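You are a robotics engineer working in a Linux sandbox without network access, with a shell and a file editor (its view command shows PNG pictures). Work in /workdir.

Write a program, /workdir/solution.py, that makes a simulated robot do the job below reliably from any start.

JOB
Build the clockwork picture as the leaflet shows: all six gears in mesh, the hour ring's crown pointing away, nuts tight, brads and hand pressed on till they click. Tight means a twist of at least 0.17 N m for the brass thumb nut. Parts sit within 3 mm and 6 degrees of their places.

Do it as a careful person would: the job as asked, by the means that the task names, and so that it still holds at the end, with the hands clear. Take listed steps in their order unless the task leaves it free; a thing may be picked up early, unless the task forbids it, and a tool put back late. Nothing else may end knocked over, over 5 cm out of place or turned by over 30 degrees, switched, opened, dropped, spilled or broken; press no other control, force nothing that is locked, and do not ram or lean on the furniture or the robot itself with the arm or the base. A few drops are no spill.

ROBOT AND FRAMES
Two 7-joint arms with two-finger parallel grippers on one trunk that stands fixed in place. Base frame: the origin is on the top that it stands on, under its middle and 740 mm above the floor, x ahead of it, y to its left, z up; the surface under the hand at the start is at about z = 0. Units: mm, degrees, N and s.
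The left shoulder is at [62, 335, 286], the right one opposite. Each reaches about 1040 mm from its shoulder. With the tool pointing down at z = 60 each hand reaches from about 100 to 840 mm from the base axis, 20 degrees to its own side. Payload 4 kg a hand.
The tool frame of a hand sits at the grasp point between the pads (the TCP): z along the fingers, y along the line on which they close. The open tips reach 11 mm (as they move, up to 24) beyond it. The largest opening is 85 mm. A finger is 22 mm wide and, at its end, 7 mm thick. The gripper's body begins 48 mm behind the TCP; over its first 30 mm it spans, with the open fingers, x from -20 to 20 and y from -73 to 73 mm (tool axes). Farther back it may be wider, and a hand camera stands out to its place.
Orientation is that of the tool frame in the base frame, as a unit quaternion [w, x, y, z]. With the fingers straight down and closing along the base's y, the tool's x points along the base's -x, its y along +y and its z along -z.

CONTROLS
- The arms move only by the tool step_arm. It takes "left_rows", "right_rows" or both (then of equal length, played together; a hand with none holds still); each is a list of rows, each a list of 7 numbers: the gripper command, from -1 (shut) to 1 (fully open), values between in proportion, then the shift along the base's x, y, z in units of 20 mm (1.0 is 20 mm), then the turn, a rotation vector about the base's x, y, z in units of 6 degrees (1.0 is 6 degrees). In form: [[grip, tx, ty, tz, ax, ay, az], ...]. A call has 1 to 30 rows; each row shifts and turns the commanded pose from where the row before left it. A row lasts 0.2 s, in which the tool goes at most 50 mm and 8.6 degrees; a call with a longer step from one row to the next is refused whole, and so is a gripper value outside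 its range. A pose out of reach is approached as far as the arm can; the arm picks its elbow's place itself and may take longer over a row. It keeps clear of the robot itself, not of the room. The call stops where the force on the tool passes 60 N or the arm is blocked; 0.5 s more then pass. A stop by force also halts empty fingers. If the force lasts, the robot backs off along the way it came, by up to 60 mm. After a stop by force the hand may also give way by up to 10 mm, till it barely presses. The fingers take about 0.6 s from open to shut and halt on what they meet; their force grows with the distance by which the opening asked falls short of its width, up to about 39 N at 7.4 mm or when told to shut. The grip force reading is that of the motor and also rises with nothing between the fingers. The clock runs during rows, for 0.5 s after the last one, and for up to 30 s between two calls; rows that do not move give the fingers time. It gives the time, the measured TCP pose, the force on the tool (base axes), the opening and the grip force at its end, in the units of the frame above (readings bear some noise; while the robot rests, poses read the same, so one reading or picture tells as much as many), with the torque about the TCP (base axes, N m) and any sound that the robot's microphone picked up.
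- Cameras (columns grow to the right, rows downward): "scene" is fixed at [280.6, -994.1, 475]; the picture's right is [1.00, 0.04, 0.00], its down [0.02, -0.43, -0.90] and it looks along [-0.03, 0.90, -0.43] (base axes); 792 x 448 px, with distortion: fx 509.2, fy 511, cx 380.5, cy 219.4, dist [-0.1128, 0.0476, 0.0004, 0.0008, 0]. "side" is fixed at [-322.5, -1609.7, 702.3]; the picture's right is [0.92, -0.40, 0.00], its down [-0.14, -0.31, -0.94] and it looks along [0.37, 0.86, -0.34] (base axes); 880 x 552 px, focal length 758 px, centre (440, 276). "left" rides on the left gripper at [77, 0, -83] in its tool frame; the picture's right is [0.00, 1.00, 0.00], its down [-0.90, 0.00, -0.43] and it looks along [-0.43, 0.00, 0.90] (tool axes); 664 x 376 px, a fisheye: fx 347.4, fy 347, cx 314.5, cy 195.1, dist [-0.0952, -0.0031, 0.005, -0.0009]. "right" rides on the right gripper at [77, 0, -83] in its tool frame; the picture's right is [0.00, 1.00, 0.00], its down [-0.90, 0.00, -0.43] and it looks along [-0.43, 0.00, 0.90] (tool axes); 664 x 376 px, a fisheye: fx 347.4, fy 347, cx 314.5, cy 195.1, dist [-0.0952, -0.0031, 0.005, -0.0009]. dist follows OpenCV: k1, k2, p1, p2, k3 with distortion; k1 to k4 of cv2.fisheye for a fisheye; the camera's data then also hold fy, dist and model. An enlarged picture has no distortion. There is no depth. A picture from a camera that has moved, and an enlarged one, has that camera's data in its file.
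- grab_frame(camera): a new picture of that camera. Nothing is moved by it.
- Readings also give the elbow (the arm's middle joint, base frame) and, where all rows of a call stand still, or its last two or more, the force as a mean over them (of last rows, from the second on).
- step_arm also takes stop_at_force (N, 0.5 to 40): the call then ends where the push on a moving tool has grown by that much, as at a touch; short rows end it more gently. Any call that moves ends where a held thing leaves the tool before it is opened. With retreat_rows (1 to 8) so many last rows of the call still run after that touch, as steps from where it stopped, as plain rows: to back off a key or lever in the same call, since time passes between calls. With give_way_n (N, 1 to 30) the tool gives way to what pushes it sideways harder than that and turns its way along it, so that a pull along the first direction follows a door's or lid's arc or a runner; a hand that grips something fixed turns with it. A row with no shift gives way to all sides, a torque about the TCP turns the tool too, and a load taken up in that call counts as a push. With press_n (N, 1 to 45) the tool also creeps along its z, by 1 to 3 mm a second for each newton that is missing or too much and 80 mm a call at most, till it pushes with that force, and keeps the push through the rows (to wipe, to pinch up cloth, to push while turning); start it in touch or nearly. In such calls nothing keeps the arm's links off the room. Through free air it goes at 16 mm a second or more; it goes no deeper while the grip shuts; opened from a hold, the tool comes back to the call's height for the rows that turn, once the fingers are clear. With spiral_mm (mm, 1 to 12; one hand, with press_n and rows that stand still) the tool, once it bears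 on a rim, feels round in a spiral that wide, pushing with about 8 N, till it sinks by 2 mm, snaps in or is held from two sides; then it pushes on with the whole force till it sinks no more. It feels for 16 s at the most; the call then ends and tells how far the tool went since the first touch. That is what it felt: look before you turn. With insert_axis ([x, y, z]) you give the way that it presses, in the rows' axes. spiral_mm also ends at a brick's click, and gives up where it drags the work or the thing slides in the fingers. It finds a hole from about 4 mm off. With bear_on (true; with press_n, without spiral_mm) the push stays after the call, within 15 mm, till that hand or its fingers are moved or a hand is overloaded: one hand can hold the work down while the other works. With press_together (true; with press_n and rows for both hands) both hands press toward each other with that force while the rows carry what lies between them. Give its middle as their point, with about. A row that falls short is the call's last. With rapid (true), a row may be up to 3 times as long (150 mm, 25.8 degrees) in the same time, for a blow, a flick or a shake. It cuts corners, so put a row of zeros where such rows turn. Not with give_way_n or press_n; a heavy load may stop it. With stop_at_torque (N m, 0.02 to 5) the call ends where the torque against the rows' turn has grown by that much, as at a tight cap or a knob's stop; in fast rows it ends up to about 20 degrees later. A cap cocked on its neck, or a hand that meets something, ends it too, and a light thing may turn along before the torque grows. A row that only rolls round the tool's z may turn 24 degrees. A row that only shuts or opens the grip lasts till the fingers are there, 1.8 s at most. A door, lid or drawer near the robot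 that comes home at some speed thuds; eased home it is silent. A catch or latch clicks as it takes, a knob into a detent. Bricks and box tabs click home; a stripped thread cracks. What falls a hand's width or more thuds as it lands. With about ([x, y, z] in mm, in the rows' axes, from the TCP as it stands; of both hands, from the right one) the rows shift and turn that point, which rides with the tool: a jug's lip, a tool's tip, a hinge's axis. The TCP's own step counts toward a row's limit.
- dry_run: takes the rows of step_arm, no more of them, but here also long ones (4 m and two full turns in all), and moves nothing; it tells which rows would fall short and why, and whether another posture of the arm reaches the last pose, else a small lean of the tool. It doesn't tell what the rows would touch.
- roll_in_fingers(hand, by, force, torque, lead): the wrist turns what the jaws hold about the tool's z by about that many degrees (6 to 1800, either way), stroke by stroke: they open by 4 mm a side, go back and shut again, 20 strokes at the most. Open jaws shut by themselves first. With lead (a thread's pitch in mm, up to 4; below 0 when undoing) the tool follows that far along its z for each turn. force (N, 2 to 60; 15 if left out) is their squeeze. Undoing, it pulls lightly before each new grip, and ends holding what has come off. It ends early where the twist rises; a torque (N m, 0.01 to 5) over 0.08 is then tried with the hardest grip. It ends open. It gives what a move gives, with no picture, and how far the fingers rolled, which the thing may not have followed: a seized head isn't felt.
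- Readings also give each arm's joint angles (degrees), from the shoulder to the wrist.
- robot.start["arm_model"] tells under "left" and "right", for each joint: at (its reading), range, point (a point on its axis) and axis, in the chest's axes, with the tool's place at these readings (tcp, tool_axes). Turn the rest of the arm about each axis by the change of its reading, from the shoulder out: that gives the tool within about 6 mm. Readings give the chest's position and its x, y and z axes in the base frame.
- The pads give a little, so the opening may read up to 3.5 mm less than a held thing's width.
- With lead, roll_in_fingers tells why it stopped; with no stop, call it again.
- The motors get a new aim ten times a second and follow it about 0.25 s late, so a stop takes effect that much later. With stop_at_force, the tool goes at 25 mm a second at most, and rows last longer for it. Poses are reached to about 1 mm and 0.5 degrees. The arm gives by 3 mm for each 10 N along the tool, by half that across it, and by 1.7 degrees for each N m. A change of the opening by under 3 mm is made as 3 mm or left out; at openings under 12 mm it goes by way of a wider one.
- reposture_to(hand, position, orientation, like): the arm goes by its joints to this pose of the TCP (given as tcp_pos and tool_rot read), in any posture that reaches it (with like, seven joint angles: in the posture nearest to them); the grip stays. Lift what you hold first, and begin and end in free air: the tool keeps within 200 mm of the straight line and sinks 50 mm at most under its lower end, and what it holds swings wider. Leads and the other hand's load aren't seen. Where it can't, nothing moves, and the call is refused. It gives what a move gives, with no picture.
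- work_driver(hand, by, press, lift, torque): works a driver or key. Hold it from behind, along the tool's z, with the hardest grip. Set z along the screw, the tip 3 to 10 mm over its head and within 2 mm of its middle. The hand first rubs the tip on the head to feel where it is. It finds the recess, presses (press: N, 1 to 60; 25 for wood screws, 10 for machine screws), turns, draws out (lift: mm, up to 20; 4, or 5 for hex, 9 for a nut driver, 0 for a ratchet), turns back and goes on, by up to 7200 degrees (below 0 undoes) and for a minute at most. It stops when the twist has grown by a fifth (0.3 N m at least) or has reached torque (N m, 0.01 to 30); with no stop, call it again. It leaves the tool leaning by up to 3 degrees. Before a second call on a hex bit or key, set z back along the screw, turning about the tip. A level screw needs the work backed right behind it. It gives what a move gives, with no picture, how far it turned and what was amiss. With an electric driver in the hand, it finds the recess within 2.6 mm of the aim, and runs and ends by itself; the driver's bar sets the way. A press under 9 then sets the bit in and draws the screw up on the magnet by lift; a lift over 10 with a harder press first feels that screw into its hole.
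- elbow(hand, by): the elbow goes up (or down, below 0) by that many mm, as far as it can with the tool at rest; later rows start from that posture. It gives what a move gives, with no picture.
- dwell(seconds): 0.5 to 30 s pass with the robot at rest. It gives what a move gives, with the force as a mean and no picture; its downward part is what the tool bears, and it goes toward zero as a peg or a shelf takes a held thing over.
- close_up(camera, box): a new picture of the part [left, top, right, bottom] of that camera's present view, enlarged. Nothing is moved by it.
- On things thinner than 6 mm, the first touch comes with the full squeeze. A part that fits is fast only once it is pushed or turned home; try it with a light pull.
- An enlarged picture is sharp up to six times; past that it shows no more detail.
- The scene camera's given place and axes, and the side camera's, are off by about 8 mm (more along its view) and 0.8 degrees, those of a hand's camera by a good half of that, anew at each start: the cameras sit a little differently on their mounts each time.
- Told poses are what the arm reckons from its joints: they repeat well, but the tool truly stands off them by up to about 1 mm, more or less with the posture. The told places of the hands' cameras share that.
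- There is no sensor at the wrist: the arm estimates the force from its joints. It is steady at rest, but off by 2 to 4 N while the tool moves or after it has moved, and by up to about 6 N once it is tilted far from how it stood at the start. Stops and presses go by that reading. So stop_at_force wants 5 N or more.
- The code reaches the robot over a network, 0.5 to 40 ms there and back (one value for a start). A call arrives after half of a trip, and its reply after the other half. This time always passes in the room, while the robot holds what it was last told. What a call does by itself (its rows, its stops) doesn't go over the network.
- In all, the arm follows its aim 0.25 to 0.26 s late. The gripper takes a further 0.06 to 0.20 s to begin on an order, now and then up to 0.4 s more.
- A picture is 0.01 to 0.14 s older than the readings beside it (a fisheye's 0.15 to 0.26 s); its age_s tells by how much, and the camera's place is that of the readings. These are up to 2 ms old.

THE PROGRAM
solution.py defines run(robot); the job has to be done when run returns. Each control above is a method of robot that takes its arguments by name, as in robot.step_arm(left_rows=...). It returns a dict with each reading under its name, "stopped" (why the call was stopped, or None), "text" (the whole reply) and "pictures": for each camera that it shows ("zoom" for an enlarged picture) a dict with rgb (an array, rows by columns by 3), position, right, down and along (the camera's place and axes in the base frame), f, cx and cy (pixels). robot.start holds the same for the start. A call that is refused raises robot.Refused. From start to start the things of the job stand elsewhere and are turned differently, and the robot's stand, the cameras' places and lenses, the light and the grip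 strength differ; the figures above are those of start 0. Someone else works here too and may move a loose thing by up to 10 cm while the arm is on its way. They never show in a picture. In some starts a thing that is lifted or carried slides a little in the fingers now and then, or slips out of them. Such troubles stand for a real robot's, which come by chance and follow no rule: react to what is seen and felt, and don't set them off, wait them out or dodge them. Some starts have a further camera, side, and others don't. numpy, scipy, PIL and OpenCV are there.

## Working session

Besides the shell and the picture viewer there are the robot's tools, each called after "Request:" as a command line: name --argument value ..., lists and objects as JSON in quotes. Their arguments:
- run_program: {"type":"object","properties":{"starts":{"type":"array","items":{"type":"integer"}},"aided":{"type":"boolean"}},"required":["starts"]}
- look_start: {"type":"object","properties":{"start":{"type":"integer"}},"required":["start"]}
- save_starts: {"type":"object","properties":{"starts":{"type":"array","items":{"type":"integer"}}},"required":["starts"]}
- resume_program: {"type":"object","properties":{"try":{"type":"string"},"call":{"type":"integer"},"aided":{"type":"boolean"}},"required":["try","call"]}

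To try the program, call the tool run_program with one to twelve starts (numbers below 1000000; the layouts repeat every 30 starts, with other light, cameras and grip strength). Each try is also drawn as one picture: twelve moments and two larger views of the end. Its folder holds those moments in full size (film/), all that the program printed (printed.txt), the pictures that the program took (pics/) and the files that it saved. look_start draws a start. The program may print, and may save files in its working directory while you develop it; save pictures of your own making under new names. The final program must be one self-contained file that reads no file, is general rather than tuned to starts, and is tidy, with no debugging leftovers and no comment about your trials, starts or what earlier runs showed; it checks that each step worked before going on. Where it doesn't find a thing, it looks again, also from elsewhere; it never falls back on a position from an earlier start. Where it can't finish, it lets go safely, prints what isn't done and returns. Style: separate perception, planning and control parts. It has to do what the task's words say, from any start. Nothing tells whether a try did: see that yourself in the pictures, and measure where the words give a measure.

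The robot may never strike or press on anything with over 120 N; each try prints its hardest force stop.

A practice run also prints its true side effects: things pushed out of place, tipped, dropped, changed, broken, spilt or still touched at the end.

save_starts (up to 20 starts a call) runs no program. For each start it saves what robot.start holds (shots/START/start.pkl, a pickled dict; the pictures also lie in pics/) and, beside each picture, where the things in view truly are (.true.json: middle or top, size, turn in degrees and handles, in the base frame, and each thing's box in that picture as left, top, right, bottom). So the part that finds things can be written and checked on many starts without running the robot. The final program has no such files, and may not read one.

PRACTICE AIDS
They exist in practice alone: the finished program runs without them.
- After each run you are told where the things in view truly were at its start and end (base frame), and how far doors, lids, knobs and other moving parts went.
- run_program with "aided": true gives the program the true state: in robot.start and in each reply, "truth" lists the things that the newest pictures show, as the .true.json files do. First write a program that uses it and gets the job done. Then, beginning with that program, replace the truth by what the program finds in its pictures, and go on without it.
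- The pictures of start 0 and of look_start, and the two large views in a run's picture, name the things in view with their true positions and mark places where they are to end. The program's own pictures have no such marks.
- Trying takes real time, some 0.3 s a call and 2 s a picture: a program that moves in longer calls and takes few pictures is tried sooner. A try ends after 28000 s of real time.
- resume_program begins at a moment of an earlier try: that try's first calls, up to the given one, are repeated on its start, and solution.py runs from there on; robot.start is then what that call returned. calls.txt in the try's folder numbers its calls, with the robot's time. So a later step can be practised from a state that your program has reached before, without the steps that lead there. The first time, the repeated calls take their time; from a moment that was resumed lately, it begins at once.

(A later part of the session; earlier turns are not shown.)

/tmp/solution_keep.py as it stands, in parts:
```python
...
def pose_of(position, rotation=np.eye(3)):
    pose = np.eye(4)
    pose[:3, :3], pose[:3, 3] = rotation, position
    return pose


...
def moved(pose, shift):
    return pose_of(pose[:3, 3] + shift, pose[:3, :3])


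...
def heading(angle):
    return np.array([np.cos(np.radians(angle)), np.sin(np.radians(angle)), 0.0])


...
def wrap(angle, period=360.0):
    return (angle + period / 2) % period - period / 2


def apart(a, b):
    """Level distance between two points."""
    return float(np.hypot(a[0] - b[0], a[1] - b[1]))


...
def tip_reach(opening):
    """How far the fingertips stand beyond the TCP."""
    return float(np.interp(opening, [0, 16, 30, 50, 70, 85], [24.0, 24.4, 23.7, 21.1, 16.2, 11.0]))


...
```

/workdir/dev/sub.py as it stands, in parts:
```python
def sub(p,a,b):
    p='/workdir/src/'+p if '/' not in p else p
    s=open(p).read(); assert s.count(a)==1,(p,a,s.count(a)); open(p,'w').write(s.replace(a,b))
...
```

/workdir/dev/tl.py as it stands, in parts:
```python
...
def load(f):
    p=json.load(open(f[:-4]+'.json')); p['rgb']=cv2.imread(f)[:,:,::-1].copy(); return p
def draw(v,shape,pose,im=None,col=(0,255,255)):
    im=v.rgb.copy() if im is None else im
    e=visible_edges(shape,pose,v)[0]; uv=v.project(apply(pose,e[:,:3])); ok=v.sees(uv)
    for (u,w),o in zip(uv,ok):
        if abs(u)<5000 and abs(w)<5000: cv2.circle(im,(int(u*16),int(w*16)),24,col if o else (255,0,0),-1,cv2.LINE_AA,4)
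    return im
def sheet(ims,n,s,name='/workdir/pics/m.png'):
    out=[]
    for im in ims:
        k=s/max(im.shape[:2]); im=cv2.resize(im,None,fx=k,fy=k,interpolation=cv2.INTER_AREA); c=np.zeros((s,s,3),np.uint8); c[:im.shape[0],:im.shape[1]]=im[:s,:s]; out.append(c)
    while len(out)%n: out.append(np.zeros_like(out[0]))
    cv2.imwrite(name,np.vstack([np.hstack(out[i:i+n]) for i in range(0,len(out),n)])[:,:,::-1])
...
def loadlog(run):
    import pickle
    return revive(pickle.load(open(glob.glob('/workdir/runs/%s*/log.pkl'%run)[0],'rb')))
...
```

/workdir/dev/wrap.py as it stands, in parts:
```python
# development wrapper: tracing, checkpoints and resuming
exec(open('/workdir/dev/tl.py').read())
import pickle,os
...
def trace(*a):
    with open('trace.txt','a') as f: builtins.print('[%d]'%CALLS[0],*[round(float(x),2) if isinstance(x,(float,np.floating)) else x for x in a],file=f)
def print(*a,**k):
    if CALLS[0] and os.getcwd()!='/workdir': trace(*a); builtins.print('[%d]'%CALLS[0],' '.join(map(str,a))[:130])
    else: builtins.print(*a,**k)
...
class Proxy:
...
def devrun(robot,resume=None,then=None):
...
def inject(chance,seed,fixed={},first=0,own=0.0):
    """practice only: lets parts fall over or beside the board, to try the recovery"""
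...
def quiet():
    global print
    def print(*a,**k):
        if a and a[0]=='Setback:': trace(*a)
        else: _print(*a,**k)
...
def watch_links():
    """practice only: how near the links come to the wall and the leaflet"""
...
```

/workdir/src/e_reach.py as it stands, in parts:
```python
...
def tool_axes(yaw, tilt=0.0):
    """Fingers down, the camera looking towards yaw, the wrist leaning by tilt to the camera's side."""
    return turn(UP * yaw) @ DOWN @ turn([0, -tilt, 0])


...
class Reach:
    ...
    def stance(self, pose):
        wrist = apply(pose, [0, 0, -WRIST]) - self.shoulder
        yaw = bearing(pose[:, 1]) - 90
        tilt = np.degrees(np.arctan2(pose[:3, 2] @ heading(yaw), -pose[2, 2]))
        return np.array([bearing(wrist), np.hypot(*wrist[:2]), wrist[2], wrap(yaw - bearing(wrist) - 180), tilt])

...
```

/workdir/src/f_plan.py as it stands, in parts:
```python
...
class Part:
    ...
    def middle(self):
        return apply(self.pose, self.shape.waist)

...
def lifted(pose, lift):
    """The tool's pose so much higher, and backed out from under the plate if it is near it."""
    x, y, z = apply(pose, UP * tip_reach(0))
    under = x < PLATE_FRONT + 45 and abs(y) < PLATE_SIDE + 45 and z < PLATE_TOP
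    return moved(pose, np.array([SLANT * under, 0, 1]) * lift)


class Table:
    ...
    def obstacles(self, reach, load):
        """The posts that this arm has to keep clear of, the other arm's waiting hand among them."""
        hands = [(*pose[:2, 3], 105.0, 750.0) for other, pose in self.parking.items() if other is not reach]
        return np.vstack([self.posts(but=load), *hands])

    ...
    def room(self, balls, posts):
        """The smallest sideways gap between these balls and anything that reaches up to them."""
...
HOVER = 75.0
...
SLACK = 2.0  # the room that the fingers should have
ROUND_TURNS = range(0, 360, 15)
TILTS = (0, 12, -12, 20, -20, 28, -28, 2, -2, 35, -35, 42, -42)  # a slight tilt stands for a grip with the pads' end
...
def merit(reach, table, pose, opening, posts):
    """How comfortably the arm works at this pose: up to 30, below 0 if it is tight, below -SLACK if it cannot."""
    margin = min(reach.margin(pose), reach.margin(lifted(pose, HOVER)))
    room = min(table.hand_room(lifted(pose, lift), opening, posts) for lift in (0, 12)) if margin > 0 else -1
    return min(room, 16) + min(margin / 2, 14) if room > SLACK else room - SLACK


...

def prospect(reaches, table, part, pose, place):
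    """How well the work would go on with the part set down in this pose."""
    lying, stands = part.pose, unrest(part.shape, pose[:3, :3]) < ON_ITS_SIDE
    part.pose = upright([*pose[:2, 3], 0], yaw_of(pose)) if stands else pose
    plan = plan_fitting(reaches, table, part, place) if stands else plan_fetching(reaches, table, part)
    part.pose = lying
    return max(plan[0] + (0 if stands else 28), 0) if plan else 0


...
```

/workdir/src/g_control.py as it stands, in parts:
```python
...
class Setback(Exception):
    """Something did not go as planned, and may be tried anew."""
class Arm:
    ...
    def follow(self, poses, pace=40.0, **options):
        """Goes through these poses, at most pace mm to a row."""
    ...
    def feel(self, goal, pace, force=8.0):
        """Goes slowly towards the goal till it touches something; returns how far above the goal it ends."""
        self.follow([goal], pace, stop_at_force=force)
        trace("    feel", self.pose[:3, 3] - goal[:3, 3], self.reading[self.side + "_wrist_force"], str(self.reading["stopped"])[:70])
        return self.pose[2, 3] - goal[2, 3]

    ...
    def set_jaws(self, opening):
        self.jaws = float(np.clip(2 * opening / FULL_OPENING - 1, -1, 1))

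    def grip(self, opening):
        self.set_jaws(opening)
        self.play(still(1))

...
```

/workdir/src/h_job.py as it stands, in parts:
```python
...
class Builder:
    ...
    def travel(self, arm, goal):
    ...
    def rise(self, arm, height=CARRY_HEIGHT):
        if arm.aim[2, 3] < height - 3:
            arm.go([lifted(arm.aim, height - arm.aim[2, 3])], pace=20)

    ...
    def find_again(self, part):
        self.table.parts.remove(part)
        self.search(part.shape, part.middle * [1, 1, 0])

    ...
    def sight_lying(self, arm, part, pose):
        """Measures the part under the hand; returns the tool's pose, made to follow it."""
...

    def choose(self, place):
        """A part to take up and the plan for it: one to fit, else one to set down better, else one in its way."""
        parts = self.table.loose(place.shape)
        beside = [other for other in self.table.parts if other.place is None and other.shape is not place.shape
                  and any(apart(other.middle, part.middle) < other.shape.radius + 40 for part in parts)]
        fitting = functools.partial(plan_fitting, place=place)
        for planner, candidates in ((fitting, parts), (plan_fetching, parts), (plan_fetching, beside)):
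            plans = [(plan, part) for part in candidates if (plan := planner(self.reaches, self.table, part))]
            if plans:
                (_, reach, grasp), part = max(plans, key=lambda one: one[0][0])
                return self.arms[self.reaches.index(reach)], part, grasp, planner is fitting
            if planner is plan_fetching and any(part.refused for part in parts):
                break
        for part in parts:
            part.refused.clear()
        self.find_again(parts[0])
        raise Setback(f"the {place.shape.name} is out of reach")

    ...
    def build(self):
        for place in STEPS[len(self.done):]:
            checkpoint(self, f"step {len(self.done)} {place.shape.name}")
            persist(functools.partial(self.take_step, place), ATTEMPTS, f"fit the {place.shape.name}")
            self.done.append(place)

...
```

```bash
cd /workdir; awk -F'[][]' '$2>=448 && $2<=606' runs/065_start1019/trace.txt | grep -v "truth" | grep -E "blob|lies|picked" | cut -c1-130 | head -70; awk -F'[][]' '$2>=779 && $2<=862' runs/065_start1019/trace.txt | grep -v -E "truth|fits|covered" | cut -c1-150 | head -40
```

```text
[452]     blob [ 154.49 -100.84] 18.79 None None
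[453]     blob [118.45 -71.82] 22.8 None None
[454]     blob [ 160.82 -635.42] 69.2 None None
[455]     blob [  35.43 -485.42] 22.02 None None
[456]     blob [ 144.23 -621.26] 45.88 None None
[464]     blob [  38.29 -451.48] 21.93 None None
[465]     blob [ 172.55 -581.68] 29.21 None None
[466]     blob [ 986.57 -366.57] 50.0 None None
[467]     blob [  13.51 -487.53] 39.4 None None
[468]     blob [ 968.19 -367.97] 30.59 None None
[477]     blob [ 140.28 -120.68] 41.12 None None
[486]     blob [ 138.27 -114.21] 42.12 None None
[487]     blob [248.16 381.35] 47.3 None None
[488]     blob [-218.67  173.78] 87.85 None None
[491]     blob [115.62 -67.58] 29.15 None None
[492]     blob [ 143.17 -107.9 ] 36.12 None None
[493]     blob [ 67.19 457.84] 64.85 None None
[494]     blob [199.4  427.34] 44.94 None None
[497]     blob [115.62 -67.58] 29.15 None None
[498]     blob [ 146.  -107.9] 36.12 None None
[499]     blob [ 65.92 453.7 ] 65.63 None None
[500]     blob [200.11 426.63] 44.01 None None
[501]     blob [131.59 -52.7 ] 6.41 None None
[502]     blob [164.5  -87.41] 6.62 None None
[506]     blob [ 139.63 -114.26] 43.1 None None
[507]     blob [106.42 -81.  ] 43.19 None None
[508]     blob [231.21 420.72] 70.22 None None
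[509]     blob [127.94 363.04] 30.61 None None
[510]     blob [265.05 269.61] 12.21 None None
[511]     blob [270.8  394.06] 22.02 None None
[512]     blob [205.01 443.41] 41.94 None None
[513]     blob [111.68 365.18] 12.65 None None
[522]     blob [645.3    6.31] 90.09 None None
[523]     blob [ 137.56 -114.92] 43.12 None None
[524]     blob [-184.03  173.05] 57.08 None None
[532]     blob [ 136.16 -114.9 ] 44.19 None None
[533]     blob [34.38 39.25] 26.17 None None
[534]     blob [153.08 -95.18] 18.25 None None
[535]     blob [665.08 -19.16] 33.12 None None
[539]     blob [113.08 353.86] 25.5 None None
[540]     blob [-245.58  118.64] 67.74 None None
[548]     blob [ 145.29 -107.19] 30.27 None None
[549]     blob [107.13 -80.3 ] 36.88 None None
[550]     blob [49.92 10.96] 25.94 None None
[558]     blob [  97.02 -380.1 ] 11.05 None None
[564]     blob [ 746.33 -110.43] 10.3 None None
[572]     blob [ 253.44 -161.72] 18.25 brass thumb nut [ 239.82 -147.     14.02   -6.92  179.86    0.83]
[573]     blob [ 138.81 -120.73] 40.16 None None
[574]     blob [ 523.03 -926.99] 30.61 None None
[582]     blob [ 141.04 -119.92] 40.05 None None
[583]     blob [107.13 -85.95] 40.05 None None
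[584]     blob [ 40.69 -32.17] 27.46 None None
[585]     blob [-255.73 -244.81] 64.35 None None
[595]     blob [ 976.67 -372.22] 39.32 None None
[596]     blob [1039.59 -388.53] 55.22 None None
[603]   lies brass thumb nut right [ 241.49 -145.84   14.48   -6.78  179.71   -1.12] 0.85 0.85 [ 79.31 379.28 -29.67  40.69  42.  
[779]     roll 45 0.22 [ 350.7 -185.    65.3] 1.0 2 the twist at the wrist rose to the torque asked for [ 26.62 324.85  89.4   27.28   0.05]
[781]   board [ 364.51 -273.78   18.15   -0.05   -0.04   45.35]
[782]   seat [-0.02  0.23  0.32 -0.43  0.16  1.68] 0.98 0.98
[782] == step 15 brass thumb nut t 1839.0
[786]     blob [ 138.03 -116.  ] 43.12 None None
[787]     blob [245.2 390.9] 45.04 None None
[795]     blob [199.73 425.98] 45.88 None None
[796]     blob [115.06 -68.11] 29.07 None None
[797]     blob [ 144.29 -106.82] 36.22 None None
[798]     blob [ 68.4  455.32] 63.47 None None
[799]     blob [274.07 411.58] 11.66 None None
[800]     blob [165.38 -86.9 ] 7.07 None None
[804]     blob [199.04 423.85] 46.17 None None
[805]     blob [116.48 -69.52] 29.07 None None
[806]     blob [ 145.   -107.53] 36.12 None None
[807]     blob [ 65.73 457.97] 64.4 None None
[808]     blob [131.23 -53.16] 5.83 None None
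[809]     blob [164.82 -87.46] 6.53 None None
[813]     blob [ 140.1  -115.33] 43.1 None None
[814]     blob [230.87 420.28] 70.22 None None
[815]     blob [122.08 370.08] 23.14 None None
[816]     blob [269.91 396.68] 21.94 None None
[817]     blob [204.35 442.92] 41.79 None None
[818]     blob [111.71 365.33] 11.4 None None
[827]     blob [643.53   7.24] 92.07 None None
[828]     blob [-181.95  167.67] 70.06 None None
[829]     blob [161.95 -87.93] 6.72 None None
[830]     blob [-176.36  177.61] 53.04 None None
[837]     blob [ 137.96 -113.23] 41.19 None None
[838]     blob [ 149.21 -101.84] 25.08 None None
[843]     blob [ 137.97 -114.64] 42.11 None None
[844]     blob [105.25 -82.31] 42.11 None None
[845]     blob [  54.07 -270.72] 12.21 None None
[846]     blob [159.09 -98.95] 14.32 None None
[847]     blob [253.04 380.34] 37.66 None None
[848]     blob [124.58 342.78] 11.66 None None
[856]     blob [ 153.57 -101.69] 18.51 None None
[857]     blob [  66.79 -270.64] 13.89 None None
[858]     blob [116.26 -69.79] 22.16 None None
[859]     blob [  24.32 -478.53] 32.23 None None
```

```bash
cd /workdir; sed -i "/if n=='roll_in_fingers': trace/d" dev/wrap.py; cat > solution.py <<'E'
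exec(open('/workdir/dev/wrap.py').read())
def run(robot):
    worst=watch_links(); quiet()
    inject(0.18,int(abs(robot.start['left_tcp_pos'][0])*10))
    devrun(robot)
    builtins.print({k[0][0]+k[1]:v for k,v in worst.items()},robot.dwell(seconds=0.5).get('hardest press of base, trunk or arm so far'))
E
```

```text
(no output)
```

Request:
run_program --starts '[141,149,142,123]' --aided true

```text
start 141: the program ran to its end; ended at 1501 s after 642 calls; force stops 0; side effects: none; picture: runs/066_start141/film.png
truly, at the start (base frame, mm): largest brass gear middle [219.0, 369.0, 14.0], turned -60.0 degrees; large pewter gear middle [302.0, -84.0, 7.0], turned -163.0 degrees; smallest copper gear middle [748.0, 412.0, 7.0], turned -20.0 degrees; medium brass gear middle [86.0, 201.0, 7.0], turned -136.0 degrees; small pewter gear middle [-8.0, 101.0, 7.0], turned 92.0 degrees; broad copper gear middle [187.0, 98.0, 7.0], turned -113.0 degrees; copper spacer middle [333.0, 448.0, 7.0], turned -145.0 degrees; copper spacer middle [274.0, 469.0, 7.0], turned 126.0 degrees; hour ring middle [542.0, 450.0, 12.0], turned -45.0 degrees; enamel brad middle [153.0, -79.0, 6.0], turned 24.0 degrees; enamel brad middle [59.0, -153.0, 6.0], turned 143.0 degrees; enamel brad middle [127.0, 152.0, 6.0], turned -75.0 degrees; enamel brad middle [60.0, 44.0, 6.0], turned -2.0 degrees; enamel brad middle [653.0, 503.0, 6.0], turned -114.0 degrees; brass thumb nut middle [277.0, 298.0, 7.0], turned 137.0 degrees; brass thumb nut middle [412.0, 578.0, 7.0], turned 32.0 degrees
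truly, at the end (base frame, mm): largest brass gear middle [415.0, 252.0, 34.0], turned 78.0 degrees; large pewter gear middle [383.0, 204.0, 27.0], turned -36.0 degrees; smallest copper gear middle [341.0, 211.0, 27.0], turned 92.0 degrees; medium brass gear middle [308.0, 193.0, 27.0], turned -53.0 degrees; small pewter gear middle [327.0, 157.0, 27.0], turned 31.0 degrees; broad copper gear middle [321.0, 115.0, 27.0], turned -91.0 degrees; copper spacer middle [377.0, 290.0, 25.0], turned -175.0 degrees; copper spacer middle [452.0, 214.0, 25.0], turned 131.0 degrees; hour ring middle [420.0, 248.0, 34.0], turned -135.0 degrees; enamel brad middle [383.0, 204.0, 40.0], turned -15.0 degrees; enamel brad middle [341.0, 211.0, 40.0], turned 75.0 degrees; enamel brad middle [309.0, 193.0, 40.0], turned -150.0 degrees; enamel brad middle [321.0, 115.0, 40.0], turned -120.0 degrees; enamel brad middle [327.0, 157.0, 40.0], turned 75.0 degrees; brass thumb nut middle [377.0, 290.0, 44.0], turned 168.0 degrees; brass thumb nut middle [452.0, 215.0, 44.0], turned -16.0 degrees
[142] INJECT 0 largest brass gear [ 87. 144.]
[202] INJECT 2 smallest copper gear [  96. -140.]
[641] DONE 17
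{'lwall': (264, 195), 'rwall': (48, 55), 'lswivel': (-61, 287), 'rswivel': (-65, 241), 'rleaflet': (171, 178), 'lleaflet': (82, 481)} None

start 149: the program ran to its end; ended at 1396 s after 567 calls; force stops 0; side effects: none; picture: runs/066_start149/film.png
truly, at the start (base frame, mm): largest brass gear middle [225.0, -42.0, 14.0], turned -152.0 degrees; large pewter gear middle [421.0, -642.0, 7.0], turned -178.0 degrees; smallest copper gear middle [42.0, 71.0, 7.0], turned -50.0 degrees; medium brass gear middle [556.0, -748.0, 7.0], turned 48.0 degrees; small pewter gear middle [797.0, -318.0, 7.0], turned 149.0 degrees; broad copper gear middle [254.0, -402.0, 7.0], turned -115.0 degrees; copper spacer middle [228.0, -289.0, 7.0], turned -10.0 degrees; copper spacer middle [247.0, -138.0, 7.0], turned 5.0 degrees; hour ring middle [116.0, -94.0, 12.0], turned 45.0 degrees; enamel brad middle [553.0, -284.0, 6.0], turned -17.0 degrees; enamel brad middle [320.0, -494.0, 6.0], turned -174.0 degrees; enamel brad middle [502.0, -506.0, 6.0], turned -19.0 degrees; enamel brad middle [659.0, -382.0, 6.0], turned -56.0 degrees; enamel brad middle [129.0, 23.0, 6.0], turned 166.0 degrees; brass thumb nut middle [197.0, 125.0, 7.0], turned 168.0 degrees; brass thumb nut middle [142.0, 72.0, 7.0], turned -156.0 degrees
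truly, at the end (base frame, mm): largest brass gear middle [313.0, -222.0, 34.0], turned -49.0 degrees; large pewter gear middle [362.0, -254.0, 27.0], turned -64.0 degrees; smallest copper gear middle [354.0, -296.0, 27.0], turned 145.0 degrees; medium brass gear middle [373.0, -328.0, 27.0], turned 115.0 degrees; small pewter gear middle [409.0, -310.0, 27.0], turned -121.0 degrees; broad copper gear middle [451.0, -315.0, 27.0], turned -22.0 degrees; copper spacer middle [276.0, -260.0, 25.0], turned 110.0 degrees; copper spacer middle [350.0, -185.0, 25.0], turned -54.0 degrees; hour ring middle [318.0, -217.0, 34.0], turned -45.0 degrees; enamel brad middle [373.0, -328.0, 40.0], turned 75.0 degrees; enamel brad middle [362.0, -254.0, 40.0], turned -120.0 degrees; enamel brad middle [354.0, -296.0, 40.0], turned 135.0 degrees; enamel brad middle [408.0, -310.0, 40.0], turned -120.0 degrees; enamel brad middle [451.0, -315.0, 40.0], turned 15.0 degrees; brass thumb nut middle [276.0, -260.0, 44.0], turned -163.0 degrees; brass thumb nut middle [351.0, -185.0, 44.0], turned -133.0 degrees
[410] INJECT 12 copper spacer [-72. 148.]
[566] DONE 17
{'lwall': (50, 10), 'rwall': (160, 220), 'lswivel': (-60, 425), 'rswivel': (-57, 192), 'rleaflet': (99, 221), 'lleaflet': (115, 425)} None

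start 142: the program ran to its end; ended at 1675 s after 699 calls; force stops 0; side effects: none; picture: runs/066_start142/film.png
truly, at the start (base frame, mm): largest brass gear middle [472.0, 148.0, 14.0], turned -15.0 degrees; large pewter gear middle [250.0, -419.0, 7.0], turned 132.0 degrees; smallest copper gear middle [400.0, 274.0, 7.0], turned -151.0 degrees; medium brass gear middle [215.0, -226.0, 7.0], turned 176.0 degrees; small pewter gear middle [94.0, -72.0, 7.0], turned -98.0 degrees; broad copper gear middle [270.0, -307.0, 7.0], turned 14.0 degrees; copper spacer middle [210.0, 128.0, 7.0], turned -124.0 degrees; copper spacer middle [247.0, 119.0, 7.0], turned 6.0 degrees; hour ring middle [223.0, 253.0, 12.0], turned 6.0 degrees; enamel brad middle [158.0, -192.0, 6.0], turned -159.0 degrees; enamel brad middle [-6.0, -282.0, 6.0], turned -3.0 degrees; enamel brad middle [44.0, -131.0, 6.0], turned 162.0 degrees; enamel brad middle [146.0, -12.0, 6.0], turned -51.0 degrees; enamel brad middle [395.0, 34.0, 6.0], turned -175.0 degrees; brass thumb nut middle [343.0, 128.0, 7.0], turned -76.0 degrees; brass thumb nut middle [93.0, 196.0, 7.0], turned -8.0 degrees
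truly, at the end (base frame, mm): largest brass gear middle [265.0, 21.0, 34.0], turned 42.0 degrees; large pewter gear middle [277.0, -35.0, 27.0], turned -20.0 degrees; smallest copper gear middle [242.0, -60.0, 27.0], turned -171.0 degrees; medium brass gear middle [233.0, -96.0, 27.0], turned -148.0 degrees; small pewter gear middle [271.0, -108.0, 27.0], turned 29.0 degrees; broad copper gear middle [297.0, -141.0, 27.0], turned 35.0 degrees; copper spacer middle [318.0, 21.0, 25.0], turned -94.0 degrees; copper spacer middle [213.0, 22.0, 25.0], turned -89.0 degrees; hour ring middle [272.0, 22.0, 34.0], turned -90.0 degrees; enamel brad middle [233.0, -96.0, 40.0], turned -149.0 degrees; enamel brad middle [298.0, -142.0, 40.0], turned -135.0 degrees; enamel brad middle [278.0, -35.0, 40.0], turned 60.0 degrees; enamel brad middle [243.0, -60.0, 40.0], turned 0.0 degrees; enamel brad middle [271.0, -108.0, 40.0], turned -45.0 degrees; brass thumb nut middle [318.0, 22.0, 44.0], turned -122.0 degrees; brass thumb nut middle [212.0, 21.0, 44.0], turned 3.0 degrees
[208] INJECT 4 small pewter gear [-93.  15.]
[266] INJECT 6 enamel brad [ 65. -99.]
[379] INJECT 7 enamel brad [-10.  57.]
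[422] INJECT 8 enamel brad [-46. -95.]
[667] INJECT 16 clock hand [-68.  62.]
[698] GAVE UP could not fit the clock hand
{'lwall': (185, 105), 'rwall': (146, 8), 'lswivel': (-67, 84), 'rswivel': (-79, 32), 'rleaflet': (131, 460), 'lleaflet': (88, 123)} None

start 123: the program ran to its end; ended at 1685 s after 667 calls; force stops 0; side effects: none; picture: runs/066_start123/film.png
truly, at the start (base frame, mm): largest brass gear middle [360.0, 576.0, 14.0], turned -99.0 degrees; large pewter gear middle [208.0, -110.0, 7.0], turned -30.0 degrees; smallest copper gear middle [148.0, 310.0, 7.0], turned 157.0 degrees; medium brass gear middle [29.0, -151.0, 7.0], turned 118.0 degrees; small pewter gear middle [171.0, -280.0, 7.0], turned -78.0 degrees; broad copper gear middle [304.0, -103.0, 7.0], turned -27.0 degrees; copper spacer middle [278.0, 338.0, 7.0], turned -31.0 degrees; copper spacer middle [98.0, 402.0, 7.0], turned -4.0 degrees; hour ring middle [219.0, 451.0, 12.0], turned 2.0 degrees; enamel brad middle [279.0, -178.0, 6.0], turned -165.0 degrees; enamel brad middle [498.0, -51.0, 6.0], turned 175.0 degrees; enamel brad middle [46.0, -242.0, 6.0], turned -48.0 degrees; enamel brad middle [148.0, 22.0, 6.0], turned -15.0 degrees; enamel brad middle [325.0, 434.0, 6.0], turned 163.0 degrees; brass thumb nut middle [115.0, 137.0, 7.0], turned -94.0 degrees; brass thumb nut middle [390.0, 466.0, 7.0], turned -165.0 degrees
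truly, at the end (base frame, mm): largest brass gear middle [265.0, 223.0, 34.0], turned -120.0 degrees; large pewter gear middle [277.0, 166.0, 27.0], turned 99.0 degrees; smallest copper gear middle [242.0, 142.0, 27.0], turned -169.0 degrees; medium brass gear middle [232.0, 105.0, 27.0], turned -148.0 degrees; small pewter gear middle [270.0, 93.0, 27.0], turned -120.0 degrees; broad copper gear middle [297.0, 60.0, 27.0], turned 32.0 degrees; copper spacer middle [318.0, 223.0, 25.0], turned -152.0 degrees; copper spacer middle [212.0, 222.0, 25.0], turned -141.0 degrees; hour ring middle [272.0, 222.0, 34.0], turned -91.0 degrees; enamel brad middle [277.0, 166.0, 40.0], turned -135.0 degrees; enamel brad middle [270.0, 93.0, 40.0], turned 150.0 degrees; enamel brad middle [297.0, 59.0, 40.0], turned -105.0 degrees; enamel brad middle [232.0, 106.0, 40.0], turned -120.0 degrees; enamel brad middle [242.0, 141.0, 40.0], turned 180.0 degrees; brass thumb nut middle [212.0, 223.0, 44.0], turned 93.0 degrees; brass thumb nut middle [318.0, 222.0, 44.0], turned -107.0 degrees
[285] INJECT 6 enamel brad [-40.  23.]
[347] INJECT 8 enamel brad [-45.  31.]
[666] DONE 17
{'lwall': (177, 105), 'rwall': (178, 60), 'lswivel': (-45, 117), 'rswivel': (-64, 31), 'rleaflet': (132, 384), 'lleaflet': (81, 521)} None
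```

```bash
cd /workdir; grep -h -E "Setback|elbow|skipped|MISS" runs/066_*/trace.txt | grep -v injected | cut -c1-150; awk -F'[][]' '$2>=667' runs/066_start142/trace.txt | grep -v -E "covered|==|blob" | cut -c1-200 | head -14; grep -h " roll " runs/066_*/trace.txt | awk '{printf "%s ", $3}{match($0,/\] ([0-9.]+) [0-9]+ (None|the|[a-z]+)/,m); printf "%s/%s; ", m[1], m[2]}'; f=$(ls runs/066_start142/pics/*zoom.png | tail -1); cp $f pics/m.png
```

```text
[158] Setback: the fingers missed the large pewter gear
[164] Setback: the large pewter gear was not where it had been
[545]   elbow [233.9  10.  463.1] 491.78 [ 75.85 669.34 120.6   16.35 -12.08]
[153] Setback: the left arm did not get there: stopped in row 6 (left hand): the held thing left the tool; the commanded pose is now the measured one
[282] Setback: the left arm did not get there: stopped in row 10 (left hand): the held thing left the tool; the commanded pose is now the measured one
[288]   elbow [ 340.  -298.3  599.1] 670.38 [ 52.1  348.6  125.44  73.48  -0.03]
[367] Setback: the left arm did not get there: stopped in row 9 (left hand): the held thing left the tool; the commanded pose is now the measured one
[443] Setback: the left arm did not get there: stopped in row 17 (left hand): the held thing left the tool; the commanded pose is now the measured one
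[540] Setback: the left arm did not get there: stopped in row 14 (left hand): the held thing left the tool; the commanded pose is now the measured one
[624]   elbow [326.8 -46.  444.2] 474.25 [ 58.82 682.02 116.11  95.76   0.29]
[219] Setback: the left arm did not get there: stopped in row 8 (left hand): the held thing left the tool; the commanded pose is now the measured one
[576] Setback: the right arm did not get there: stopped in row 5 (right hand): the held thing left the tool; the commanded pose is now the measured on
[674] Setback: the clock hand is out of reach
[677] Setback: the clock hand is out of reach
[680] Setback: the clock hand is out of reach
[683] Setback: the clock hand is out of reach
[686] Setback: the clock hand is out of reach
[689] Setback: the clock hand is out of reach
[692] Setback: the clock hand is out of reach
[695] Setback: the clock hand is out of reach
[698] Setback: the clock hand is out of reach
[425]   elbow [348.1  37.2 375.1] 482.36 [ -73.08  578.89  -39.76 -119.69  -56.05]
[667] INJECT 16 clock hand [-68.  62.]
[667] Setback: injected
[671]       fits clock hand [(149, -46, 13, 0.75, 0.75), (32, 134, 6, 0.74, 0.6), (32, 134, 6, 0.73, 0.6), (45, -1, 6, 0.61, 0.58)]
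[674]       fits clock hand [(33, 134, 6, 0.77, 0.6), (32, 134, 6, 0.76, 0.59), (33, 5, 4, 0.62, 0.58), (164, -2, 11, 0.5, 0.5)]
[674] Setback: the clock hand is out of reach
[677]       fits clock hand [(32, 134, 6, 0.77, 0.59), (32, 134, 6, 0.73, 0.57), (33, 5, 4, 0.62, 0.59), (164, 7, 11, 0.53, 0.53)]
[677] Setback: the clock hand is out of reach
[680]       fits clock hand [(32, 134, 6, 0.75, 0.58), (34, 5, 5, 0.6, 0.56), (157, -31, 11, 0.57, 0.57), (30, 139, 4, 0.64, 0.5)]
[680] Setback: the clock hand is out of reach
[683]       fits clock hand [(32, 134, 6, 0.77, 0.6), (32, 134, 6, 0.76, 0.59), (158, -29, 10, 0.6, 0.6), (33, 4, 4, 0.59, 0.55)]
[683] Setback: the clock hand is out of reach
[686]       fits clock hand [(32, 134, 6, 0.78, 0.63), (32, 134, 6, 0.77, 0.62), (32, 6, 5, 0.58, 0.57), (15, 26, 0, 0.55, 0.55)]
[686] Setback: the clock hand is out of reach
[689]       fits clock hand [(32, 134, 6, 0.7, 0.56), (30, 142, 4, 0.61, 0.5), (14, 33, 0, 0.53, 0.52), (32, 8, 4, 0.53, 0.51)]
900 900.0/None; 900 900.0/None; 469.33 379.0/the; 60 2.0/the; 45 45.0/None; 180.0 180.0/None; 60 60.0/None; 45 2.0/the; 900 900.0/None; 900 900.0/None; 438.97 386.0/the; 60 60.0/None; 45 28.0/the; 900 900.0/None; 900 900.0/None; 555.66 354.0/the; 60 17.0/the; 45 0.0/the; 900 900.0/None; 900 900.0/None; 555.26 364.0/the; 60 1.0/the; 45 1.0/the; 900 900.0/None; 900 900.0/None; 601.49 586.0/None; 180.0 2.0/the; 60 51.0/the; 45 20.0/the; 900 900.0/None; 900 900.0/None; 605.81 370.0/the; 60 60.0/None; 45 7.0/the; 900 900.0/None; 900 900.0/None; 527.54 364.0/the; 60 60.0/None; 45 2.0/the; 900 900.0/None; 900 900.0/None; 545.39 375.0/the; 60 15.0/the; 45 1.0/the; 
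```

View /workdir/pics/m.png

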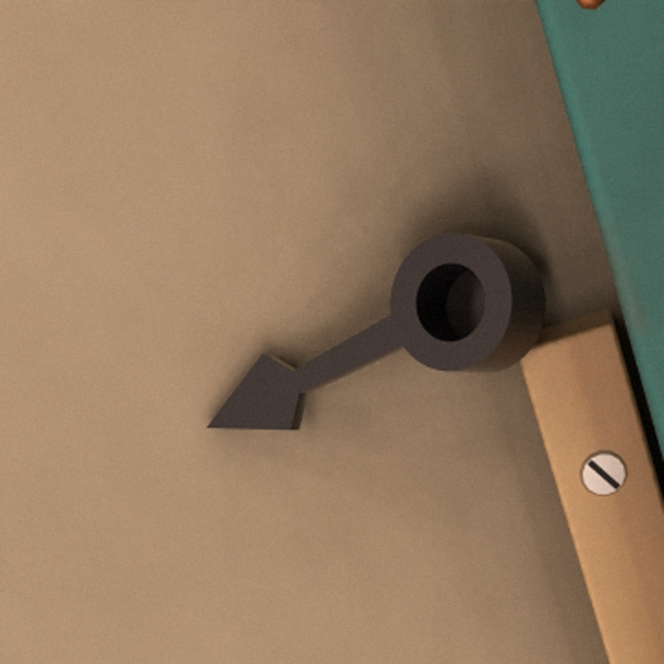

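```bash
cd /workdir; cat > /tmp/e.py <<'E'
exec(open('/workdir/dev/sub.py').read())
sub('f_plan.py','''def prospect(''','''def plan_dragging(reaches, table, part):
    """The merit, arm, pose and shift with which shut fingertips draw the part into the open; None if there is none."""
    radius, posts = part.shape.posts[0][2], table.posts(but=part)
    ball = np.array([[*part.middle[:2], part.floor + radius + 3, radius]])
    crest = np.r_[part.middle[:2], max(post[3] for post in part.posts() if apart(post, part.middle) < 8)]

    def opening_up(shift):
        return sum(min(table.room(ball + [*shift * share, 0], posts) / share, DRAG) for share in (0.2, 0.5, 1))

    shift, options = max((heading(angle) * DRAG for angle in ROUND_TURNS), key=opening_up), []
    for reach, tilt, yaw in itertools.product(reaches, TILTS, ROUND_TURNS):
        pose = pose_of(crest, tool_axes(yaw, tilt)) @ pose_of([-np.clip(3 * tilt, -10, 10), 0, -tip_reach(0)])
        ends = [moved(pose, shift * share - 4 * UP) for share in (0, 1)]
        ease = min(merit(reach, table, end, 0, table.obstacles(reach, part)) for end in ends)
        options += [(ease - 0.4 * abs(tilt) - 3 * (tilt != 0), reach, pose, shift)] * int(ease > -SLACK)
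    return max(options, key=lambda option: option[0], default=None)


def prospect(''')
sub('f_plan.py','''ROUND_TURNS = range''','''DRAG = 35.0  # how far a part is drawn out of a corner
ROUND_TURNS = range''')
sub('h_job.py','''    def choose(self, place):''','''    def drag_out(self, part):
        """Draws a part that the fingers cannot get round towards the open, pressing lightly on it."""
        plan = None if part.shape is RING else plan_dragging(self.reaches, self.table, part)
        if plan is None:
            return
        _, reach, pose, shift = plan
        arm = self.arms[self.reaches.index(reach)]
        self.rise(arm)
        arm.set_jaws(FULL_OPENING / 2)
        self.travel(arm, lifted(pose, HOVER))
        pose = self.sight_lying(arm, part, pose)
        arm.grip(0)
        arm.go([lifted(pose, 20)], pace=20)
        arm.feel(lifted(pose, -5), 1.0, force=6.0)
        trace("  drag", arm.side, part.middle, shift, arm.reach.stance(pose))
        arm.follow([moved(arm.aim, shift * share - 1.5 * UP) for share in (0, 1)], 1.5, stop_at_force=18.0)
        trace("  dragged", arm.pose[:3, 3] - pose[:3, 3], arm.reading[arm.side + "_wrist_force"], arm.reading["stopped"])

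    def choose(self, place):''')
sub('h_job.py','''        self.find_again(parts[0])
        raise Setback(f"the {place.shape.name} is out of reach")''','''        self.drag_out(parts[0])
        self.find_again(parts[0])
        raise Setback(f"the {place.shape.name} was out of reach")''')
E
python /tmp/e.py; for f in $(grep -l "is out of reach" runs/*/trace.txt); do echo $f $(grep -c "is out of reach" $f) $(grep "is out of reach" $f | tail -3 | head -1) $(ls $(dirname $f) | grep -c state_); done
cat > dev/cont.py <<'E'
exec(open('/workdir/dev/wrap.py').read())
def carry_on(robot,cases,steps=1):
    """picks the saved state whose clock suits this resumed try"""
    def clock(c): return max(a[3]['clock'] for a in pickle.load(open(glob.glob('/workdir/runs/%s*/state_%d.pkl'%c)[0],'rb'))['arms'])
    case=min(cases,key=lambda c:abs(clock(c)-robot.start['clock']))
    def then(b):
        global STEPS
        STEPS=STEPS[:len(b.done)+steps]; b.build()
    devrun(robot,case,then)
E
cat > solution.py <<'E'
exec(open('/workdir/dev/cont.py').read())
def run(robot):
    robot.start.setdefault('clock',0)
    carry_on(robot,[('066_start142',674)])
E
```

```text
runs/034_start68/trace.txt 5 [567] Setback: the clock hand is out of reach 23
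runs/036_start2/trace.txt 4 [562] Setback: the brass thumb nut is out of reach 25
runs/036_start4/trace.txt 4 [747] Setback: the brass thumb nut is out of reach 25
runs/036_start7/trace.txt 5 [579] Setback: the brass thumb nut is out of reach 19
runs/037_start9/trace.txt 10 [460] Setback: the enamel brad is out of reach 2
runs/043_start15/trace.txt 1 [537] Setback: the hour ring is out of reach 22
runs/045_start133/trace.txt 8 [128] Setback: the largest brass gear is out of reach 3
runs/047_start130/trace.txt 21 [793] Setback: the brass thumb nut is out of reach 31
runs/048_start130/trace.txt 15 [492] Setback: the copper spacer is out of reach 17
runs/049_start130/trace.txt 10 [591] Setback: the copper spacer is out of reach 17
runs/050_start130/trace.txt 12 [896] Setback: the clock hand is out of reach 41
runs/051_start130/trace.txt 3 [678] Setback: the clock hand is out of reach 37
runs/066_start142/trace.txt 9 [692] Setback: the clock hand is out of reach 33
```

Request:
resume_program --try "066_start142" --call 674 --aided true

```text
start 142: the program ran to its end; ended at 4157 s after 724 calls; force stops 0; side effects: none; picture: runs/067_start142/film.png
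truly, at the start (base frame, mm): largest brass gear middle [472.0, 148.0, 14.0], turned -15.0 degrees; large pewter gear middle [250.0, -419.0, 7.0], turned 132.0 degrees; smallest copper gear middle [400.0, 274.0, 7.0], turned -151.0 degrees; medium brass gear middle [215.0, -226.0, 7.0], turned 176.0 degrees; small pewter gear middle [94.0, -72.0, 7.0], turned -98.0 degrees; broad copper gear middle [270.0, -307.0, 7.0], turned 14.0 degrees; copper spacer middle [210.0, 128.0, 7.0], turned -124.0 degrees; copper spacer middle [247.0, 119.0, 7.0], turned 6.0 degrees; hour ring middle [223.0, 253.0, 12.0], turned 6.0 degrees; enamel brad middle [158.0, -192.0, 6.0], turned -159.0 degrees; enamel brad middle [-6.0, -282.0, 6.0], turned -3.0 degrees; enamel brad middle [44.0, -131.0, 6.0], turned 162.0 degrees; enamel brad middle [146.0, -12.0, 6.0], turned -51.0 degrees; enamel brad middle [395.0, 34.0, 6.0], turned -175.0 degrees; brass thumb nut middle [343.0, 128.0, 7.0], turned -76.0 degrees; brass thumb nut middle [93.0, 196.0, 7.0], turned -8.0 degrees
truly, at the end (base frame, mm): largest brass gear middle [266.0, 22.0, 34.0], turned 42.0 degrees; large pewter gear middle [277.0, -35.0, 27.0], turned -20.0 degrees; smallest copper gear middle [242.0, -60.0, 27.0], turned -171.0 degrees; medium brass gear middle [233.0, -95.0, 27.0], turned -148.0 degrees; small pewter gear middle [271.0, -108.0, 27.0], turned 29.0 degrees; broad copper gear middle [297.0, -141.0, 27.0], turned 35.0 degrees; copper spacer middle [318.0, 21.0, 25.0], turned -94.0 degrees; copper spacer middle [213.0, 22.0, 25.0], turned -89.0 degrees; hour ring middle [272.0, 22.0, 34.0], turned -90.0 degrees; enamel brad middle [233.0, -95.0, 40.0], turned -149.0 degrees; enamel brad middle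 [298.0, -141.0, 40.0], turned -135.0 degrees; enamel brad middle [278.0, -35.0, 40.0], turned 60.0 degrees; enamel brad middle [243.0, -60.0, 40.0], turned 0.0 degrees; enamel brad middle [271.0, -108.0, 40.0], turned -45.0 degrees; brass thumb nut middle [319.0, 22.0, 44.0], turned -122.0 degrees; brass thumb nut middle [213.0, 21.0, 44.0], turned 3.0 degrees
[837] Setback: the clock hand was not where it had been
[958] Setback: no clock hand is to be seen
[1074] Setback: no clock hand is to be seen
[1216] Setback: the clock hand was not where it had been
[1226] Setback: the clock hand was out of reach
[1236] Setback: the clock hand was out of reach
[1245] Setback: the left arm did not get there: stopped in row 3 (left hand): the held thing left the tool; the commanded pose is now the
[1398] DONE 17
```

```bash
cd /workdir; grep -E "Setback|lies|drag|feel|picked|blob.*hand|resting" runs/067_start142/trace.txt | cut -c1-190; grep -A1 -E "fits" runs/067_start142/trace.txt | grep -B1 -E "blob \[ *1[5-8][0-9]\.[0-9]* +[0-3]?[0-9]\." | cut -c1-170 | head -24; sed -n '/^def identify/,$p' src/c_view.py | head -3; cat > /tmp/a.py <<'E'
exec(open('/workdir/dev/tl.py').read())
L=loadlog('067_start142'); ims=[]
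for e in L:
    if e[0]=='lies':
        im=draw(e[1],HAND,e[5]); cv2.putText(im,str(e[-1]),(4,40),0,1.2,(255,255,0),2); ims.append(im)
sheet(ims[:8],4,330)
E
python /tmp/a.py
```

```text
[679]   lies clock hand left [173.12  16.14   5.99 -18.63 -26.51 -25.03] 0.51 0.51 [-69.72 331.55  67.78  69.72   2.  ]
[837] Setback: the clock hand was not where it had been
[958] Setback: no clock hand is to be seen
[1074] Setback: no clock hand is to be seen
[1152]     blob [ 609.33 -543.39] 17.12 clock hand [ 640.8  -547.      7.75  -44.3   -98.79  103.4 ]
[1162]   lies clock hand right [ 638.58 -559.53    7.81  -59.99  -82.23   87.4 ] 0.33 0.33 [-41.97 562.66 -29.23 -93.58  42.  ]
[1216]     blob [155.19  22.96] 21.15 clock hand [164.79  22.41  12.   -13.18 157.17 -33.61]
[1216] Setback: the clock hand was not where it had been
[1218]   lies clock hand left [170.01  19.75  14.53 -12.91 156.08 -34.66] 0.77 0.77 [-70.05 329.28  64.26  70.05   2.  ]
[1221]     feel [-0.24 -0.43  3.47] [1.2, 0.3, 0.7] stopped in row 25 (left hand): the force on the tool changed by as muc
[1221]   drag left [171.99  17.65   9.84] [-35.   0.   0.] [-69.35 333.66  66.84  69.56   2.  ]
[1222]   dragged [-36.54  -0.13  -3.43] [1.6, -0.3, -1.6] None
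[1226]     blob [153.55  16.55] 17.64 clock hand [168.35  17.95  12.5  -13.3  162.21 -19.77]
[1226] Setback: the clock hand was out of reach
[1228]   lies clock hand left [167.83  18.27  12.5  -11.56 161.09 -20.22] 0.64 0.64 [-69.73 333.78  63.59  69.73   2.  ]
[1231]     feel [-0.37  0.29  1.57] [0.5, -1.5, 0.9] stopped in row 27 (left hand): the force on the tool changed by as muc
[1231]   drag left [169.53  17.07   7.41] [-35.   0.   0.] [-69.78 333.31  63.64  70.4    2.  ]
[1232]   dragged [-36.57   0.09  -3.63] [2.9, 0.0, 2.6] None
[1236]     blob [122.39  14.54] 21.59 clock hand [132.77  16.17  13.99 -13.14 163.46   0.88]
[1236] Setback: the clock hand was out of reach
[1239]   lies clock hand left [134.32  16.63  13.93 -13.57 163.11   0.46] 0.66 0.66 [-52.08 373.99  17.19  58.87  28.  ]
[1241]     feel [-0.74 -0.23 -0.74] [2.3, -0.1, 0.0] None
[1242]   resting [ 324.53 -440.85   36.85] 72.64 [-54.85 592.52 -98.09 -50.15 -63.  ]
[1245] Setback: the left arm did not get there: stopped in row 3 (left hand): the held thing left the tool; the commanded pose is now the measured one
[1263]     picked [ 160.52  -19.62   12.77 -166.66   66.56   -0.04]
[1265]   lies clock hand left [ 161.23  -19.94   12.73 -166.67   66.06   -0.38] 0.63 0.63 [-73.4  365.65  51.25  59.86   2.  ]
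[1267]     feel [0.35 0.23 0.2 ] [0.2, -0.3, 0.4] None
[1268]   resting [ 174.87 -260.56    5.5 ] 177.6 [-79.6  598.24  49.73  64.6   -0.  ]
[1272]     feel [-0.17  0.11  3.97] [0.7, 0.7, 1.1] stopped in row 16 (left hand): the force on the tool changed by as muc
[1286]     blob [ 184.34 -270.07] 23.36 clock hand [ 174.28 -260.31   12.66  165.37  -70.46   -1.4 ]
[1297]   lies clock hand right [ 172.51 -258.07   12.72 -164.63   70.68    0.63] 0.78 0.78 [ 77.69 289.5  -27.57  26.15  42.  ]
[1299]     feel [ 0.2   0.33 -0.31] [-0.1, 0.5, -1.3] None
[1300]   resting [416.06 368.98  32.16] 71.06 [  80.55  553.27 -122.19  -50.55  -66.  ]
[1310]     feel [-0.06  0.73  3.18] [1.5, 0.8, 2.0] None
[1338]     blob [427.06 367.96] 24.21 clock hand [411.76 370.65   8.29 -84.69  33.59 -23.62]
[1342]   lies clock hand left [410.19 372.16   8.37 -85.14  34.78 -22.89] 0.85 0.85 [ 24.59 536.57 -28.97  28.69  42.  ]
[1344]     feel [-0.47  0.73  0.35] [0.4, 0.0, -1.4] None
[1345]   resting [ 324.53 -440.85    6.53] 7.04 [-59.75 641.62 -31.93 -45.25 -42.  ]
[1356]     feel [ 0.14 -0.59  4.61] [-0.3, 2.1, 4.3] None
[1371]     blob [ 310.53 -439.82] 23.09 clock hand [ 322.69 -441.45    3.24    0.8    10.58  168.93]
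[1375]   lies clock hand right [ 322.85 -441.43    1.11   -1.12   -0.16  170.53] 0.85 0.85 [-14.54 278.7   51.72 -16.36  -2.6 ]
[1377]     feel [-0.06  0.2   0.96] [-0.3, 2.0, -0.2] None
[1385]     feel [ 0.28 -0.21  8.35] [-0.3, 1.0, 0.5] stopped in row 7 (right hand): the force on the tool changed by as muc
[1391]     feel [0.49 0.32 5.43] [-0.6, 0.4, 0.3] stopped in row 20 (right hand): the force on the tool changed by as mu
[682]       fits clock hand [(32, 132, 5, 0.5, 0.5), (169, 102, 9, 0.48, 0.48), (15, -75, 1, 0.48, 0.48), (176, 100, 11, 0.48, 0.47)]
[682]     blob [153.96  17.48] 18.39 None None
--
[694]       fits clock hand [(33, 133, 6, 0.73, 0.58), (32, 133, 6, 0.71, 0.56), (14, 74, 3, 0.46, 0.35), (164, -8, 12, 0.4, 0.4)]
[694]     blob [152.54  17.48] 16.29 None None
--
[703]       fits clock hand [(32, 131, 5, 0.63, 0.63), (32, 130, 6, 0.62, 0.62), (32, 136, 4, 0.6, 0.51), (11, -73, 2, 0.53, 0.53)]
[703]     blob [155.77  14.47] 20.59 None None
--
[713]       fits clock hand [(173, 18, 11, 0.53, 0.51), (31, 134, 4, 0.49, 0.49), (47, 6, 5, 0.49, 0.45), (0, 59, 0, 0.46, 0.45)]
[713]     blob [153.4   18.48] 15.65 None None
--
[726]       fits clock hand [(32, 134, 6, 0.54, 0.54), (31, 132, 4, 0.52, 0.52), (93, -172, 10, 0.5, 0.48), (92, -173, 10, 0.41, 0.4)]
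[726]     blob [150.4   17.48] 13.6 None None
--
[763]       fits clock hand [(31, 132, 4, 0.61, 0.61), (31, -122, 4, 0.52, 0.46), (31, 135, 4, 0.48, 0.48), (178, -154, 11, 0.47, 0.43)]
[763]     blob [154.41  22.48] 20.25 None None
--
[782]       fits clock hand [(30, 139, 4, 0.47, 0.45), (88, 10, 7, 0.5, 0.42), (178, 131, 11, 0.46, 0.45), (168, 10, 11, 0.45, 0.45)]
[782]     blob [151.4   18.48] 15.65 None None
--
[791]       fits clock hand [(32, 132, 4, 0.54, 0.54), (173, -50, 9, 0.42, 0.42), (82, -62, 7, 0.42, 0.42), (30, 145, 4, 0.38, 0.38)]
[791]     blob [150.74  16.06] 14.22 None None
--
def identify(view, middle, radius, lost):
    """The kind and pose of the part in this spot of the table, or None; the lost kind may lie any way up."""
    best = (0.0, None)
```

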